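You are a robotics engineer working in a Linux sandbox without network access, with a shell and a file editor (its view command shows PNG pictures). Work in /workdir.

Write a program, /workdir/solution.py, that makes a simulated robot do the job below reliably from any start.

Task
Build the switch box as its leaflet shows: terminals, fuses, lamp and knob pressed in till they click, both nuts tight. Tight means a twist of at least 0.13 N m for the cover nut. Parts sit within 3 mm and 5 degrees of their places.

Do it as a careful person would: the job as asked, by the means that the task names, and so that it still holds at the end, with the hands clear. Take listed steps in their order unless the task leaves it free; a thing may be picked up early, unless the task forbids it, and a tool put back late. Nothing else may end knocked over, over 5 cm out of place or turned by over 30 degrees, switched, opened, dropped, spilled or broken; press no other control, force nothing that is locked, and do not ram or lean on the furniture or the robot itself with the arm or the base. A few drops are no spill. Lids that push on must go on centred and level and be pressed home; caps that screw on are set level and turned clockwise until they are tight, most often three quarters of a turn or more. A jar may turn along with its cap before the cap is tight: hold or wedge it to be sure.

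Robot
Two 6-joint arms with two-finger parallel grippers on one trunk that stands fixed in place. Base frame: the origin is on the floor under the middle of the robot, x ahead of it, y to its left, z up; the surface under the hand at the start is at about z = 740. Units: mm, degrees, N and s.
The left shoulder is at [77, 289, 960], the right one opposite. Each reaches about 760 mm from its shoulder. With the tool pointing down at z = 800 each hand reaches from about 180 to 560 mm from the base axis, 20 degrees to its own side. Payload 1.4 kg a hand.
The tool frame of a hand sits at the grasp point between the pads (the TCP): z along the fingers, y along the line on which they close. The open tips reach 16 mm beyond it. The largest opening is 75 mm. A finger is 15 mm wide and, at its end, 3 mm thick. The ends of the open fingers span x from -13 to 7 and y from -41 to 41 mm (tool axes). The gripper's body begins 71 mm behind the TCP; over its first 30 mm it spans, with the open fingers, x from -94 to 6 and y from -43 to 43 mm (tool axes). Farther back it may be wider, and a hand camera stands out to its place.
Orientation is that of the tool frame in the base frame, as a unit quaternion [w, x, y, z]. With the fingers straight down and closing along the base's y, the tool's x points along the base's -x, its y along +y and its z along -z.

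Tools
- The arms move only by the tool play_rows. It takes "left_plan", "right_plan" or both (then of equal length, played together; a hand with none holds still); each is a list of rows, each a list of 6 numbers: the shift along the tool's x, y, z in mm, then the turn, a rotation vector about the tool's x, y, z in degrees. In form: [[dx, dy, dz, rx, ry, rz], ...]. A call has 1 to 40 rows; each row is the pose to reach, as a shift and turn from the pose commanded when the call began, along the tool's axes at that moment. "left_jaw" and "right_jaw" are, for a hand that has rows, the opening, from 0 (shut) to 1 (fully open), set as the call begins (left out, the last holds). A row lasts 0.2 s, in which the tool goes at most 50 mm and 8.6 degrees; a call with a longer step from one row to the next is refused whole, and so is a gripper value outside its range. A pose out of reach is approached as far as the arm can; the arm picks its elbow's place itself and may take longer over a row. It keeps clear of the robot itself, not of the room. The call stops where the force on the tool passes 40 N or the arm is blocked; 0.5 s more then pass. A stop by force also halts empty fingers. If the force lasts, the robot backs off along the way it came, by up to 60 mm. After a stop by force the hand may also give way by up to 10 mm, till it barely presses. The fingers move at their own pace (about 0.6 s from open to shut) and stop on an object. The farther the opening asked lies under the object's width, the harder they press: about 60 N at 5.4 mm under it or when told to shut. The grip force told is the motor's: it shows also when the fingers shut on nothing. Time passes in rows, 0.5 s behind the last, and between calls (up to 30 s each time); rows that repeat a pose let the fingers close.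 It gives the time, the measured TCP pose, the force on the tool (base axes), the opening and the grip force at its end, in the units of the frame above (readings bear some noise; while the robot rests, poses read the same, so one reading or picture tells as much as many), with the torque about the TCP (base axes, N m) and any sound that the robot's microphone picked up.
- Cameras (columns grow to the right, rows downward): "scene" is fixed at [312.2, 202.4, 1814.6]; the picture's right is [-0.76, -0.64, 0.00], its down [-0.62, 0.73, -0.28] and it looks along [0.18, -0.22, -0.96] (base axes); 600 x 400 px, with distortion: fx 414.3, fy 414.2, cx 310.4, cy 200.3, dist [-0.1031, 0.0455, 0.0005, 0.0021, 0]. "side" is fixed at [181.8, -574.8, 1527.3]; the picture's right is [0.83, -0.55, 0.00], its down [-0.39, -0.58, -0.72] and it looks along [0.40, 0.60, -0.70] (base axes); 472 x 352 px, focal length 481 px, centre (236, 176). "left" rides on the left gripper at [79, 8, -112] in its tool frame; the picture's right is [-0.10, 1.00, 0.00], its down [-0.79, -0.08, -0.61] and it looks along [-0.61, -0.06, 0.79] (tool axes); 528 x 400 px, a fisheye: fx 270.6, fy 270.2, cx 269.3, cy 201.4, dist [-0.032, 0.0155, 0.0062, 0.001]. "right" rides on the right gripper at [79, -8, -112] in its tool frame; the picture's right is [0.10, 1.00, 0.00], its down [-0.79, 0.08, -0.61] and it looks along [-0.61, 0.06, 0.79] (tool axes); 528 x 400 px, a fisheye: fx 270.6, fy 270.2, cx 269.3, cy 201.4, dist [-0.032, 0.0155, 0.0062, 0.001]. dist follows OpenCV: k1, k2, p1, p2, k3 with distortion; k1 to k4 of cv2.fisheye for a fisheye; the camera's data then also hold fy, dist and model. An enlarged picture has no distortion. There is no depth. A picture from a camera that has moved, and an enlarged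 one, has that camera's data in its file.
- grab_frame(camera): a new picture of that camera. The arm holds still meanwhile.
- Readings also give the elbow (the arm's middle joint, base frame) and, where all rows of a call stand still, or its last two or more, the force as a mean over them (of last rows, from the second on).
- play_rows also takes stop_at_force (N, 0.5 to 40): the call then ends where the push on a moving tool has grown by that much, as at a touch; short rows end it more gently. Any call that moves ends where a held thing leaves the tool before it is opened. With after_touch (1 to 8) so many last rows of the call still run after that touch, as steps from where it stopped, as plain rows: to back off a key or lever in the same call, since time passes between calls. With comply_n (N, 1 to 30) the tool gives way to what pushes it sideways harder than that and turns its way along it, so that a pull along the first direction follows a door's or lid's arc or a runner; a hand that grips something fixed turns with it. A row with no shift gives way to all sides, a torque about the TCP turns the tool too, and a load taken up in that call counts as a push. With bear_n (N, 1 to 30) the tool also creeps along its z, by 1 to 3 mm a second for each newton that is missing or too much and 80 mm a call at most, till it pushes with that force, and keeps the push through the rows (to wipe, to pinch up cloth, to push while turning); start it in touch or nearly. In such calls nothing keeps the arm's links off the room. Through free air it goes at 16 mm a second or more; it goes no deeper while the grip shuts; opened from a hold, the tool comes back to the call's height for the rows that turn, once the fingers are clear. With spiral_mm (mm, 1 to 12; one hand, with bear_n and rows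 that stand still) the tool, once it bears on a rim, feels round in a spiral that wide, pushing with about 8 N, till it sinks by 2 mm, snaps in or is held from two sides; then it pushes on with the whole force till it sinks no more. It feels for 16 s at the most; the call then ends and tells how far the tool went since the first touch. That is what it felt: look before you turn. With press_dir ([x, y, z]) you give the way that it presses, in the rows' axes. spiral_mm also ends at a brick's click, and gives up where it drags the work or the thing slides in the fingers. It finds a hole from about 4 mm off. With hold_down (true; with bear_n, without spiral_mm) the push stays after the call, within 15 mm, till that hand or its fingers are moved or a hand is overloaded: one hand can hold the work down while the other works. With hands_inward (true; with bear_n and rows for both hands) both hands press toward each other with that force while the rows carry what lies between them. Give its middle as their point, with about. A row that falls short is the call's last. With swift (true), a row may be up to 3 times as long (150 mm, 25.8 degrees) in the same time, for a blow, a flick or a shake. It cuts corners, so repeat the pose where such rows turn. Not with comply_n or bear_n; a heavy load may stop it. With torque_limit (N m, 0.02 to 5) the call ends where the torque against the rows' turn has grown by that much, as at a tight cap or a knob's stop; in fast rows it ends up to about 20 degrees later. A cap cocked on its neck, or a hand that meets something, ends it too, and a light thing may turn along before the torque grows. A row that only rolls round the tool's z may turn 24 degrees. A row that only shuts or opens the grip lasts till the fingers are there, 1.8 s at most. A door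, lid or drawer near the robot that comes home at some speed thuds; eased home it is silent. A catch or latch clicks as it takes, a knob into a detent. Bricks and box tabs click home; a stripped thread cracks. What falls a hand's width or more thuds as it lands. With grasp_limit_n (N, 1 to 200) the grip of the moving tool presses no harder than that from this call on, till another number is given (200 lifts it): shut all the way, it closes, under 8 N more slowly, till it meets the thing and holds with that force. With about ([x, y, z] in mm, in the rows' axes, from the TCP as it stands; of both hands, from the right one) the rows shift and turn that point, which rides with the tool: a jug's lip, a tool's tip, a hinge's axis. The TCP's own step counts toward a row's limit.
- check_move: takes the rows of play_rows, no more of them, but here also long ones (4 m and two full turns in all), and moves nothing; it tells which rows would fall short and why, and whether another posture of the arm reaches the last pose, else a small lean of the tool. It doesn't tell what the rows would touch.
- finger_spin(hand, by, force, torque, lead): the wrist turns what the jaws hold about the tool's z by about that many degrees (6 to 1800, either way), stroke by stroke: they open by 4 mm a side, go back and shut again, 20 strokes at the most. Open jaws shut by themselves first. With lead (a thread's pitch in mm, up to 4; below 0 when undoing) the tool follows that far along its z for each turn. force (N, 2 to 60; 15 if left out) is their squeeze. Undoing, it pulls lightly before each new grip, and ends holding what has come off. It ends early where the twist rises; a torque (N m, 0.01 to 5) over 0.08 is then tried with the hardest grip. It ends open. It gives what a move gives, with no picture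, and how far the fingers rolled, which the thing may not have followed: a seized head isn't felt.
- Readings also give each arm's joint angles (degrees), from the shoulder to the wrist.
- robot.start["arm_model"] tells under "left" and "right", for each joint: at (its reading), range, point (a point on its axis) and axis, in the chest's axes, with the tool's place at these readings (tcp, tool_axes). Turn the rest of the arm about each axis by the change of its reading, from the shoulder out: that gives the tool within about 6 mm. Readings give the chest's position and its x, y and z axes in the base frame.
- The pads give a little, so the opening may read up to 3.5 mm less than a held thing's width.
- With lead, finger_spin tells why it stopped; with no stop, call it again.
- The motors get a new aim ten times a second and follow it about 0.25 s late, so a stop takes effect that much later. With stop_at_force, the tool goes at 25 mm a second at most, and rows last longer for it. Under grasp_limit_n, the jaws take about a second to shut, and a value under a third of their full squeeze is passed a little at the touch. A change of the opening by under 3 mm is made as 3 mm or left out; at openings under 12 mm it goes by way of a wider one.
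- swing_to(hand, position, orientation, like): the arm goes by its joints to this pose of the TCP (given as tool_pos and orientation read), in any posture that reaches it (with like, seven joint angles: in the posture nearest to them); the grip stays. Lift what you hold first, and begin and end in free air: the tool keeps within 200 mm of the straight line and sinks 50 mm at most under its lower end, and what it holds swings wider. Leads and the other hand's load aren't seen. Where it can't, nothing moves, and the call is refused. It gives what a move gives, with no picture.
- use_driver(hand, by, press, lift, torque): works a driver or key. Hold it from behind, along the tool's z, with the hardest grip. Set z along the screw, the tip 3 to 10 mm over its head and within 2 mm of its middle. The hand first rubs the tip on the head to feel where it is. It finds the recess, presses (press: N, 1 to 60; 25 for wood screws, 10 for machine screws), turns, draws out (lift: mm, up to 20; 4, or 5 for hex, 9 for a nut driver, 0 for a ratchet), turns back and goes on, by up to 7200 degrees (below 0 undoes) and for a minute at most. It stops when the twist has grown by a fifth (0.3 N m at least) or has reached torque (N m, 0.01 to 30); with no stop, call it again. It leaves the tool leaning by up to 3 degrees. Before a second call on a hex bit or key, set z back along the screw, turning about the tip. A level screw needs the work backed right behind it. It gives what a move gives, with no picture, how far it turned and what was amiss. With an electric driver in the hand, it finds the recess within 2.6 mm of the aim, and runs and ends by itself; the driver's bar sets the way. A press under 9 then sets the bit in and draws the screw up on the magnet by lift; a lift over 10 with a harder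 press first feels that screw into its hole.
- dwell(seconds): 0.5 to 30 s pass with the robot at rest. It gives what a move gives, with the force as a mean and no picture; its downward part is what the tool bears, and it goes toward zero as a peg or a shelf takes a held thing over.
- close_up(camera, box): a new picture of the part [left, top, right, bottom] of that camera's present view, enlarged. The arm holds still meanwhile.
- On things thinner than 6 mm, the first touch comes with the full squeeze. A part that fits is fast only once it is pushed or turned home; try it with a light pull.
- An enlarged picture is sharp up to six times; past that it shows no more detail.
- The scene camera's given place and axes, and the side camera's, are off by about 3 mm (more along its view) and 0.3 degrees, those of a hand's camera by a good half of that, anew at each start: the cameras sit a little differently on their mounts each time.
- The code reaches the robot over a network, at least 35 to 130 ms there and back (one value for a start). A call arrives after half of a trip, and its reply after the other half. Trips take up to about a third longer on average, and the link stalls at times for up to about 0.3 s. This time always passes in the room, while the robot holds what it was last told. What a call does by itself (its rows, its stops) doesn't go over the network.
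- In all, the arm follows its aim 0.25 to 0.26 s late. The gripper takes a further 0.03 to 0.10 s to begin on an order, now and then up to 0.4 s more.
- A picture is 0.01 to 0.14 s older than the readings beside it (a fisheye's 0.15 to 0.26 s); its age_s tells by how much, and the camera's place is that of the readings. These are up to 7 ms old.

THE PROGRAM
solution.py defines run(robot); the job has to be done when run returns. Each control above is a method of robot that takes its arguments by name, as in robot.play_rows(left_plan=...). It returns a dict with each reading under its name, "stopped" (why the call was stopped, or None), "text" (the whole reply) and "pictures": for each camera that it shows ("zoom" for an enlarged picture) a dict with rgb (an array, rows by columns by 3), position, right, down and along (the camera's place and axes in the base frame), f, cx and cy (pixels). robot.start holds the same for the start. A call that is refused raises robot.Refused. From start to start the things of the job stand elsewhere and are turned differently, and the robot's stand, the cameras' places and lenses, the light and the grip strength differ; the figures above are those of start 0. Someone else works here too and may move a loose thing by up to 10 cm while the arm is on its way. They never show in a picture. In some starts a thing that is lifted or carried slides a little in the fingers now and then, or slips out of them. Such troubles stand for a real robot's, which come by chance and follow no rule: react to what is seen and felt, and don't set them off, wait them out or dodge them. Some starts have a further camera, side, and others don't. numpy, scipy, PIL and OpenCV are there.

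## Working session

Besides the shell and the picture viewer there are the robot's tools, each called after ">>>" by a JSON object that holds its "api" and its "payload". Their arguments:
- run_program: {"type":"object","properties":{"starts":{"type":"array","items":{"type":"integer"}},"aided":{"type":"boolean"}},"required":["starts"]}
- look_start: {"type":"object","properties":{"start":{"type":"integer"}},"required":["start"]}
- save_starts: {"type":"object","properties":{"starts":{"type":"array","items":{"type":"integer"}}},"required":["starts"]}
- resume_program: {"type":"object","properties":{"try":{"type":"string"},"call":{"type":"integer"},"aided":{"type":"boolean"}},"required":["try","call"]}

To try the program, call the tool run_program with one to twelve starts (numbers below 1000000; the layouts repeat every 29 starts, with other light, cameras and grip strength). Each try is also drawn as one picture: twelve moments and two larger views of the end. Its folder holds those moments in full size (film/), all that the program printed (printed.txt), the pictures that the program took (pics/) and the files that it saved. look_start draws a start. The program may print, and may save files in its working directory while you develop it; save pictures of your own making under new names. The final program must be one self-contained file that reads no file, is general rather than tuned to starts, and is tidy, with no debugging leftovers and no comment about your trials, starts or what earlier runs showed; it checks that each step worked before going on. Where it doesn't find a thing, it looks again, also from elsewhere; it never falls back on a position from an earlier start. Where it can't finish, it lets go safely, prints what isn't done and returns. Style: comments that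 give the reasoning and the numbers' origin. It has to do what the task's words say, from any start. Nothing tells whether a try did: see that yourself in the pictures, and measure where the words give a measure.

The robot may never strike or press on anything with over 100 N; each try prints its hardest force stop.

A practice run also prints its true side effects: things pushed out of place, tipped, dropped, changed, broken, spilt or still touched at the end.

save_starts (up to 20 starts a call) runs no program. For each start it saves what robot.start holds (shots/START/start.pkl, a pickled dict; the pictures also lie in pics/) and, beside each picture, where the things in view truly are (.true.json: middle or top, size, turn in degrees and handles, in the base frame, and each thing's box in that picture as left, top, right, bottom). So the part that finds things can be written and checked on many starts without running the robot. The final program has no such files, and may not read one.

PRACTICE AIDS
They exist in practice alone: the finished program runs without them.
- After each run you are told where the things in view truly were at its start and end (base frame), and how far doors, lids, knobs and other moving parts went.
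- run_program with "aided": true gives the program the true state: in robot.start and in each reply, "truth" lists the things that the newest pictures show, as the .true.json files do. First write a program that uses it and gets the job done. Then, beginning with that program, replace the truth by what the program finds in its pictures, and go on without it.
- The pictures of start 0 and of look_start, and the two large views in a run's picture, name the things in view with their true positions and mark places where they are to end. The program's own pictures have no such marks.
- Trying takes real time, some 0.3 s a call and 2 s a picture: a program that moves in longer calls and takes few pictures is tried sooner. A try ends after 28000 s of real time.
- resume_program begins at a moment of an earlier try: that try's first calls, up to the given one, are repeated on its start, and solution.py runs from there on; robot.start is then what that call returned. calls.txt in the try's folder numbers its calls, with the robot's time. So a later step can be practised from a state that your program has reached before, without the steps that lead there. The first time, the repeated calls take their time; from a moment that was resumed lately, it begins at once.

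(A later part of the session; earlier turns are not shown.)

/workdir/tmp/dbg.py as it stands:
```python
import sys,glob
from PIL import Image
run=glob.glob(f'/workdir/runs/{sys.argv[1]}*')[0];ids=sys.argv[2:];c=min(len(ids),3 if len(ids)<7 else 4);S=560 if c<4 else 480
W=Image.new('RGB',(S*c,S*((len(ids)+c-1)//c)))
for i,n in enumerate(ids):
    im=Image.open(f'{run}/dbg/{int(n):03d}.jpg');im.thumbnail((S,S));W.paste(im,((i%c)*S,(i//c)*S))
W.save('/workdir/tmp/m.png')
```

```bash
cd /workdir; r=$(ls -d runs/* | tail -1); grep -v "settle\|  lead" $r/trace.txt | cut -c1-170; grep "lead.* 2.10" $r/trace.txt
```

```text
[32 56s] PLAN cable grommet ['r w13 d10.0 CD15>CD15 (0.0,0.0)'] 
[35 63s] refit cable grommet 201 0.84 0.83 [407.37  -7.21 765.58] [-1.63 -0.21  0.58] [-0.19  0.49  0.13]  #13
[38 68s] at grasp [-0.31  0.47 -0.57 -0.28  0.05  0.05] 
[39 70s] shut 12.20 59.70 
[41 77s] grip cable grommet 12.20 130 0.74 0.10 [ 0.49 -0.09  0.02 -0.14  0.19 -0.07]  #14
[41 77s] CKPT 41 held cable grommet t= 85.10 
[43 82s] learn right 1 1019 0.82 6.75 [-1.49 -0.01 -2.1  -0.07  0.22 -0.03]  #15
[45 87s] learn right 1 813 0.84 1.75 [-0.92 -0.47 -0.87 -0.06  0.18 -0.03]  #16
[46 89s] grip cable grommet 12.20 130 0.77 0.02 [-0.11 -0.01  0.13  0.08 -0.17  0.08]  #17
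[47 92s] landed [  0.12  -0.14 -21.82  -0.06   0.34   0.18] [-3.  -1.9  3.4] 
[48 96s] press 3 21.67 [  0.4   -0.04 -21.28  -0.02   0.26   0.18] [-4.9 -1.6  5.8] [] 
[51 104s] learn right 1 759 0.84 10.39 [ 0.57 -0.07  1.3   0.05 -0.06 -0.02]  #18
[52 106s] grip cable grommet 12.20 130 0.72 0.00 [ 0.05  0.   -0.1  -0.02 -0.03 -0.04]  #19
[55 114s] landed [ -0.37  -0.04 -21.94  -0.11   0.32  -0.28] [-2.4 -1.3  3.2] 
[56 117s] press 3 21.44 [  0.66   0.34 -21.05  -0.07   0.2   -0.22] [-5.8 -3.   6.1] [] 
[59 124s] learn right 1 794 0.85 0.69 [ 0.16 -0.02  0.23  0.01 -0.   -0.04]  #20
[60 125s] grip cable grommet 12.20 130 0.76 0.00 [-0.03  0.    0.02  0.02 -0.05 -0.  ]  #21
[66 138s] landed [ -0.28  -0.31 -21.77  -0.06   0.52  -2.02] [-2.  -0.7  2.7] 
[67 141s] press 3 21.26 [ -0.74  -0.58 -20.87  -0.16   0.45  -0.96] [-4.  -1.7  5.3] [] 
[70 149s] learn right 1 783 0.84 2.98 [-0.54  0.35 -0.18  0.01  0.09  0.15]  #22
[71 150s] grip cable grommet 12.20 130 0.76 0.00 [ 0.02 -0.   -0.04 -0.04  0.1  -0.01]  #23
[73 155s] landed [ -0.23  -0.08 -21.75  -0.11   0.26  -0.03] [-1.8 -1.5  3.7] 
[74 159s] press 3 21.27 [  0.07   0.25 -20.88  -0.07   0.16  -0.  ] [-3.6 -2.3  6.1] [] 
[77 166s] learn right 1 796 0.84 0.59 [-0.05 -0.13  0.08 -0.01  0.04  0.04]  #24
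[78 167s] grip cable grommet 12.20 130 0.76 0.00 [-0.04 -0.    0.01  0.06 -0.11  0.01]  #25
[82 177s] landed [  0.22   0.02 -19.09   0.07  -0.33  -0.44] [-2.5 -1.   1. ] 
[83 182s] press 3 12.87 [  2.35   0.49 -12.48   0.24  -0.71  -0.43] [ 1.2 -0.1  1.6] [] 
[84 187s] press 6 -0.68 [ 3.7   1.08  1.46  0.32 -0.97 -0.31] [-0.2 -0.5  7.6] [] 
[88 195s] learn right 1 1002 0.85 9.11 [-0.95  0.39 -0.14  0.04  0.01 -0.21]  #26
[89 197s] refit cable grommet 160 0.77 2.58 [ 489.71 -120.42  782.01] [-1.29 -0.42  0.71] [0.32 0.24 0.73]  #27
[89 197s] SEATED True cable grommet [-31.29 -90.42  30.01   0.32   0.24   0.73] 
[89 197s] CKPT 89 seated cable grommet t= 136.70 
[89 197s] PLAN cable grommet ['l w13 d10.0 CD15>CD15 (0.0,0.0)'] 
[94 207s] refit cable grommet 202 0.76 0.96 [438.42 127.04 765.82] [-1.58  1.04  0.82] [ 0.01  0.5  -0.36]  #28
[96 211s] at grasp [-0.24  0.77  0.29  0.13  0.09 -0.02] 
[97 213s] shut 12.20 60.30 
[99 219s] grip cable grommet 12.20 128 0.79 0.18 [-0.7   0.11  0.47 -0.08  0.02  0.11]  #29
[99 219s] CKPT 99 held cable grommet t= 157.00 
[101 225s] learn left 1 1084 0.89 4.28 [-1.02  0.54 -0.74  0.08  0.05 -0.33]  #30
[103 229s] learn left 1 895 0.89 2.48 [-0.28 -0.17  0.28 -0.01  0.08 -0.13]  #31
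[104 230s] grip cable grommet 12.20 128 0.80 0.01 [-0.05 -0.01  0.05  0.1  -0.01 -0.01]  #32
[106 237s] landed [ -0.49   0.09 -21.89   0.24   0.35  -0.21] [-5.5  2.8  2.6] 
[107 241s] press 3 21.47 [ -0.01  -0.13 -21.08   0.17   0.23  -0.2 ] [-2.6  0.8  5.3] [] 
[110 248s] learn left 1 866 0.89 1.22 [-0.19 -0.28  0.19  0.03 -0.   -0.1 ]  #33
[111 249s] grip cable grommet 12.20 128 0.79 0.00 [-0.03 -0.    0.04  0.06 -0.07 -0.02]  #34
[114 256s] landed [  0.29  -0.43 -20.52   0.24  -0.04  -1.03] [-1.2  1.3  1.2] 
[115 260s] press 3 12.59 [  1.67  -0.89 -12.2   -0.04  -0.51  -0.96] [-0.6  0.1  0.9] [] 
[116 265s] press 6 -0.45 [ 2.33 -0.97  1.23 -0.4  -1.03 -0.63] [ 2.  -1.4  9.1] [] 
[120 273s] learn left 1 1100 0.89 8.61 [-1.22 -0.08 -0.34 -0.    0.04  0.16]  #35
[121 274s] refit cable grommet 154 0.90 0.59 [490.53  59.94 781.8 ] [-0.47 -0.06  0.5 ] [0.22 0.27 0.47]  #36
[121 274s] SEATED True cable grommet [-30.47  89.94  29.8    0.22   0.27   0.47] 
[121 274s] CKPT 121 seated cable grommet t= 182.00 
[121 274s] PLAN cover panel ['l w60 d10.0 CD35>CD35 (0.0,0.1)'] 
[123 278s] refit cover panel 406 0.92 3.23 [604.7  197.94 764.65] [-1.3   2.94 -2.35] [0.42 0.03 0.14]  #37
[127 285s] at grasp [ 1.48 -0.13  0.97  0.    0.14 -0.03] 
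[128 289s] shut 59.70 59.50 
[130 296s] grip cover panel 59.70 346 0.81 0.96 [-2.02  0.1  -1.24  0.11 -0.45  0.04]  #38
[130 296s] CKPT 130 held cover panel t= 197.40 
[132 302s] learn left 1 662 0.78 9.52 [ 0.07  2.02  0.82  0.06 -0.04  0.22]  #39
[134 307s] learn left 1 478 0.74 8.47 [ 0.11 -0.22 -0.42 -0.   -0.33 -0.01]  #40
[135 308s] grip cover panel 59.70 350 0.80 0.01 [ 0.1   0.04  0.06 -0.02  0.11  0.  ]  #41
[141 320s] landed [ -0.4   -0.01 -17.97  -0.3    0.    -0.01] [-1.1  0.9 -1.7] 
[142 324s] press 3 8.06 [ 1.76 -1.38 -7.67 -0.57 -0.52  0.06] [ 1.9 -0.7 -0.5] [] 
[143 328s] press 4 -0.63 [ 1.21 -0.61  1.15 -0.24 -0.35 -0.07] [ 0.7 -0.7  3.8] [] 
[147 340s] learn left 1 368 0.89 11.55 [-1.23  1.27 -1.36  0.15  0.11  0.06]  #42
[147 340s] learn left 1 64 0.66 1.50 [ 0.12 -0.3   0.2   0.01  0.02 -0.03]  #43
[148 341s] refit cover panel 398 0.94 0.86 [520.51 -29.23 796.6 ] [-0.49  0.77 -0.4 ] [ 0.1   0.03 -0.02]  #44
[148 341s] SEATED True cover panel [-0.49  0.77 44.6   0.1   0.03 -0.02] 
[148 341s] CKPT 148 seated cover panel t= 219.00 
[148 344s] PLAN fluted knob ['r w27 d4.0 BD10>BD10 (0.0,0.1)'] 
[153 357s] refit fluted knob 112 0.59 0.97 [ 476.27 -268.45  760.59] [-2.73 -2.45  0.59] [ 0.37  0.07 -0.08]  #45
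[155 361s] at grasp [ 0.28 -0.82 -0.09 -0.14  0.01 -0.1 ] 
[156 364s] shut 26.60 59.70 
[158 370s] grip fluted knob 26.60 85 0.72 2.37 [ 1.17 -0.16  0.02 -1.1  -4.45 -0.2 ]  #46
[158 370s] CKPT 158 held fluted knob t= 243.80 
[160 377s] learn right 1 330 0.85 1.68 [-0.55  0.66 -0.63  0.1  -0.03  0.08]  #47
[160 377s] learn right 1 44 0.58 0.35 [ 0.21 -0.16  0.01 -0.01 -0.    0.01]  #48
[162 383s] learn right 1 247 0.80 4.69 [-1.26  0.38 -0.36  0.03 -0.06  0.03]  #49
[162 383s] learn right 1 22 0.74 0.01 [ 0.02 -0.03 -0.    0.    0.   -0.  ]  #50
[163 384s] grip fluted knob 26.60 87 0.66 0.15 [ 0.21 -0.04 -0.23 -0.35 -0.04 -0.1 ]  #51
[166 394s] landed [  0.13  -0.21 -10.84  -0.17  -0.59  -0.49] [-0.6 -0.8  2.5] 
[167 399s] press 3 2.61 [ 0.52  0.09 -2.22  0.13 -0.81 -0.32] [ 0.4 -1.1  2.9] [] 
[168 403s] press 8 0.31 [ 1.7  -0.14  0.73  0.23 -0.74 -0.28] [-0.4 -1.1 10. ] [] 
[169 409s] press 16 -2.51 [ 3.11  1.29  4.59  0.5  -1.02 -0.35] [ 1.7  2.1 19.5] ['heard: snap'] 
[173 419s] learn right 1 343 0.85 2.49 [-0.   -0.02  0.75 -0.1  -0.15  0.12]  #52
[173 419s] learn right 1 44 0.56 0.98 [ 0.36 -0.17  0.02 -0.01 -0.01  0.02]  #53
[174 420s] refit fluted knob 92 0.70 0.87 [485.74   9.58 806.11] [ 0.74 -0.42  0.11] [0.21 0.3  0.  ]  #54
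[174 420s] SEATED True fluted knob [ -35.26   39.58   54.11   -0.19    0.41 -120.  ] 
[174 420s] CKPT 174 seated fluted knob t= 265.60 
[174 420s] PLAN pilot lamp ['r w18 d4.0 BD0>BD0 (0.0,0.0)'] 
[176 425s] refit pilot lamp 122 0.58 0.21 [ 555.26 -327.01  768.07] [-0.74 -2.01  0.07] [ 0.06 -0.09  0.03]  #55
[179 430s] at grasp [ 0.2  -1.11 -0.81  0.11  0.18 -0.07] 
[180 432s] shut 16.00 59.80 
[182 439s] grip pilot lamp 16.00 52 0.77 0.11 [-0.68  0.07  0.19  0.09 -0.22  0.01]  #56
[182 439s] CKPT 182 held pilot lamp t= 279.70 
[185 452s] learn right 1 306 0.80 6.15 [-1.37  0.79 -1.07  0.11  0.28  0.06]  #57
[187 456s] learn right 1 248 0.84 13.77 [-1.26  0.98 -0.51  0.06  0.2   0.02]  #58
[188 457s] grip pilot lamp 16.00 43 0.52 1.32 [-1.57  0.35 -1.42 -0.31 -0.42  0.01]  #59
[191 465s] landed [  0.55   0.62 -13.56  -0.32  -0.17   0.18] [-1.9 -0.1  0.7] 
[192 471s] press 3 5.97 [ 1.01  2.76 -5.58  0.32 -0.6   0.21] [-0.4  0.6  1.4] [] 
[193 476s] press 8 1.29 [ 0.93  3.13 -0.25  0.5  -0.77  0.28] [ 2.9  0.7 12.2] [] 
[194 480s] press 16 -0.66 [ 1.52  3.34  2.74  0.55 -0.85  0.21] [ 2.7  1.  19.5] ['heard: snap'] 
[198 489s] learn right 1 293 0.81 7.05 [-1.32  0.15 -0.23  0.04  0.16  0.09]  #60
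[199 490s] refit pilot lamp 87 0.64 0.48 [484.5  -69.69 797.82] [-0.5   0.31  0.62] [ 0.21 -0.2  -0.  ]  #61
[199 490s] SEATED True pilot lamp [-36.5  -39.69  45.82   0.19  -0.23  15.  ] 
[199 490s] CKPT 199 seated pilot lamp t= 304.30 
[199 491s] PLAN cover nut ['l w21 d4.0 CD20>CD20 (0.0,0.1)'] 
[204 502s] refit cover nut 139 0.57 3.83 [407.14 287.67 761.71] [0.14 2.67 2.71] [ 0.36  0.1  -0.  ]  #62
[207 506s] at grasp [-0.42  0.02 -1.23 -0.03  0.57  0.06] 
[208 508s] shut 20.50 60.40 
[210 513s] grip cover nut 20.50 92 0.63 0.38 [-0.44  0.06 -0.23  0.53  0.22 -0.2 ]  #63
[210 513s] stroke [150.] [174.] 
[210 513s] CKPT 210 held nut t= 326.50 
[213 529s] learn left 1 221 0.77 7.25 [ 1.78 -1.99 -0.34 -0.03 -0.03 -0.14]  #64
[213 529s] learn left 1 22 0.26 0.01 [ 0.01 -0.05 -0.01 -0.    0.   -0.  ]  #65
[215 536s] learn left 1 184 0.64 11.19 [ 2.53 -0.82  0.22  0.01  0.05  0.07]  #66
[215 536s] learn left 1 22 0.41 0.18 [-0.08 -0.1  -0.06 -0.01 -0.    0.01]  #67
[217 540s] learn left 1 182 0.67 16.26 [ 2.41 -1.08  0.1   0.02  0.05  0.05]  #68
[217 540s] learn left 1 22 0.38 0.00 [ 0.02 -0.01 -0.   -0.    0.   -0.  ]  #69
[219 546s] grip cover nut 20.50 94 0.64 0.02 [-0.2   0.04  0.04  0.07  0.   -0.03]  #70
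[226 564s] landed [ -2.25   1.33 -14.24   0.43   1.52   0.04] [ 4.6 -3.4  6.5] 
[227 568s] pushed [-21.41  13.08  -1.69   2.36   4.71   0.16] [-9.7  5.8  5.5] [] 
[227 568s] CKPT 227 nut on stud t= 352.90 
[228 570s] learn left 1 178 0.53 6.15 [ 0.07 -0.14  0.65 -0.09  0.16  0.46]  #71
[228 570s] learn left 1 22 0.36 0.14 [-0.12  0.09  0.01  0.   -0.    0.01]  #72
[229 571s] grip cover nut 20.50 92 0.65 0.39 [-0.42 -0.   -0.65 -0.49  0.67  0.18]  #73
[229 571s] nut at [ 20.84  63.43  54.34  -6.17   1.98 149.6 ] 
[129 295s]   lead [  nan -1.91 -0.94  0.38   nan   nan] 2.10 
[131 301s]   lead [-0.05  0.87 -0.16 -0.09  0.78  0.47] 2.10 
[133 306s]   lead [  nan   nan  0.87 -0.65   nan   nan] 2.10 
```

```bash
cd /workdir && python3 tmp/dbg.py 016 27 45 51 54 55 59 61 62 70 49 58 68
```

```text
(no output)
```

View /workdir/tmp/m.png

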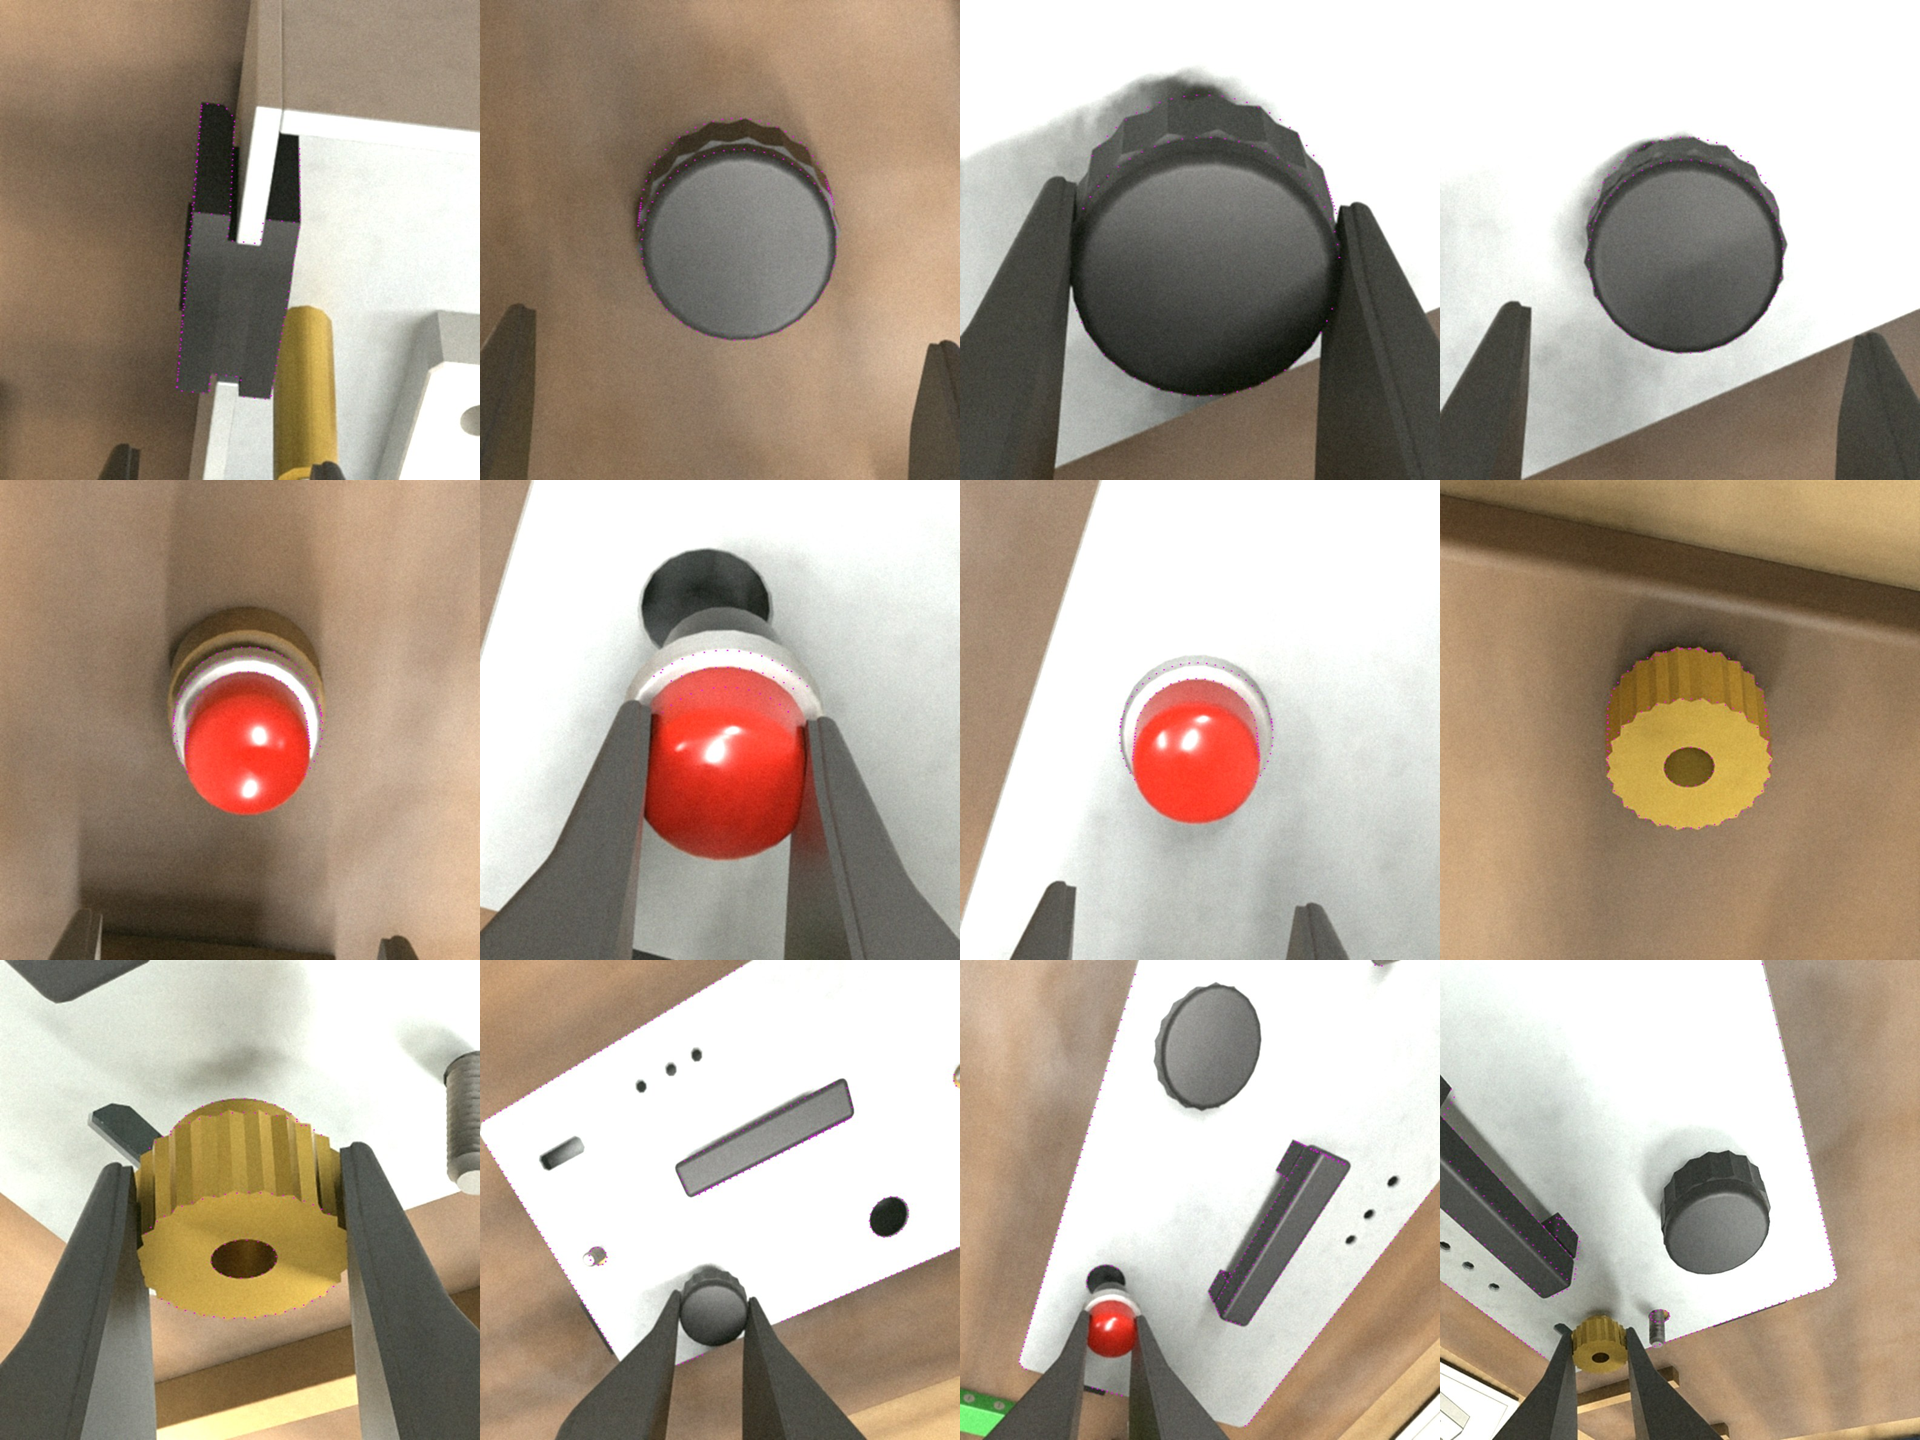

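```bash
cd /workdir; ls; wc -l lib/*.py exp/*.py
```

```text
exp
lib
pics
runs
shots
solution.py
src
start0
tmp
  251 lib/arm.py
   45 lib/devtools.py
  159 lib/geometry.py
  233 lib/hands.py
  201 lib/models.py
  115 lib/shapes.py
  288 lib/things.py
   53 lib/tracing.py
  169 lib/vision.py
   35 exp/e1.py
   25 exp/e2.py
   27 exp/e3.py
   27 exp/e4.py
   23 exp/e5.py
   23 exp/e6.py
   43 exp/e7.py
   35 exp/e8.py
   31 exp/e9.py
 1783 total
```

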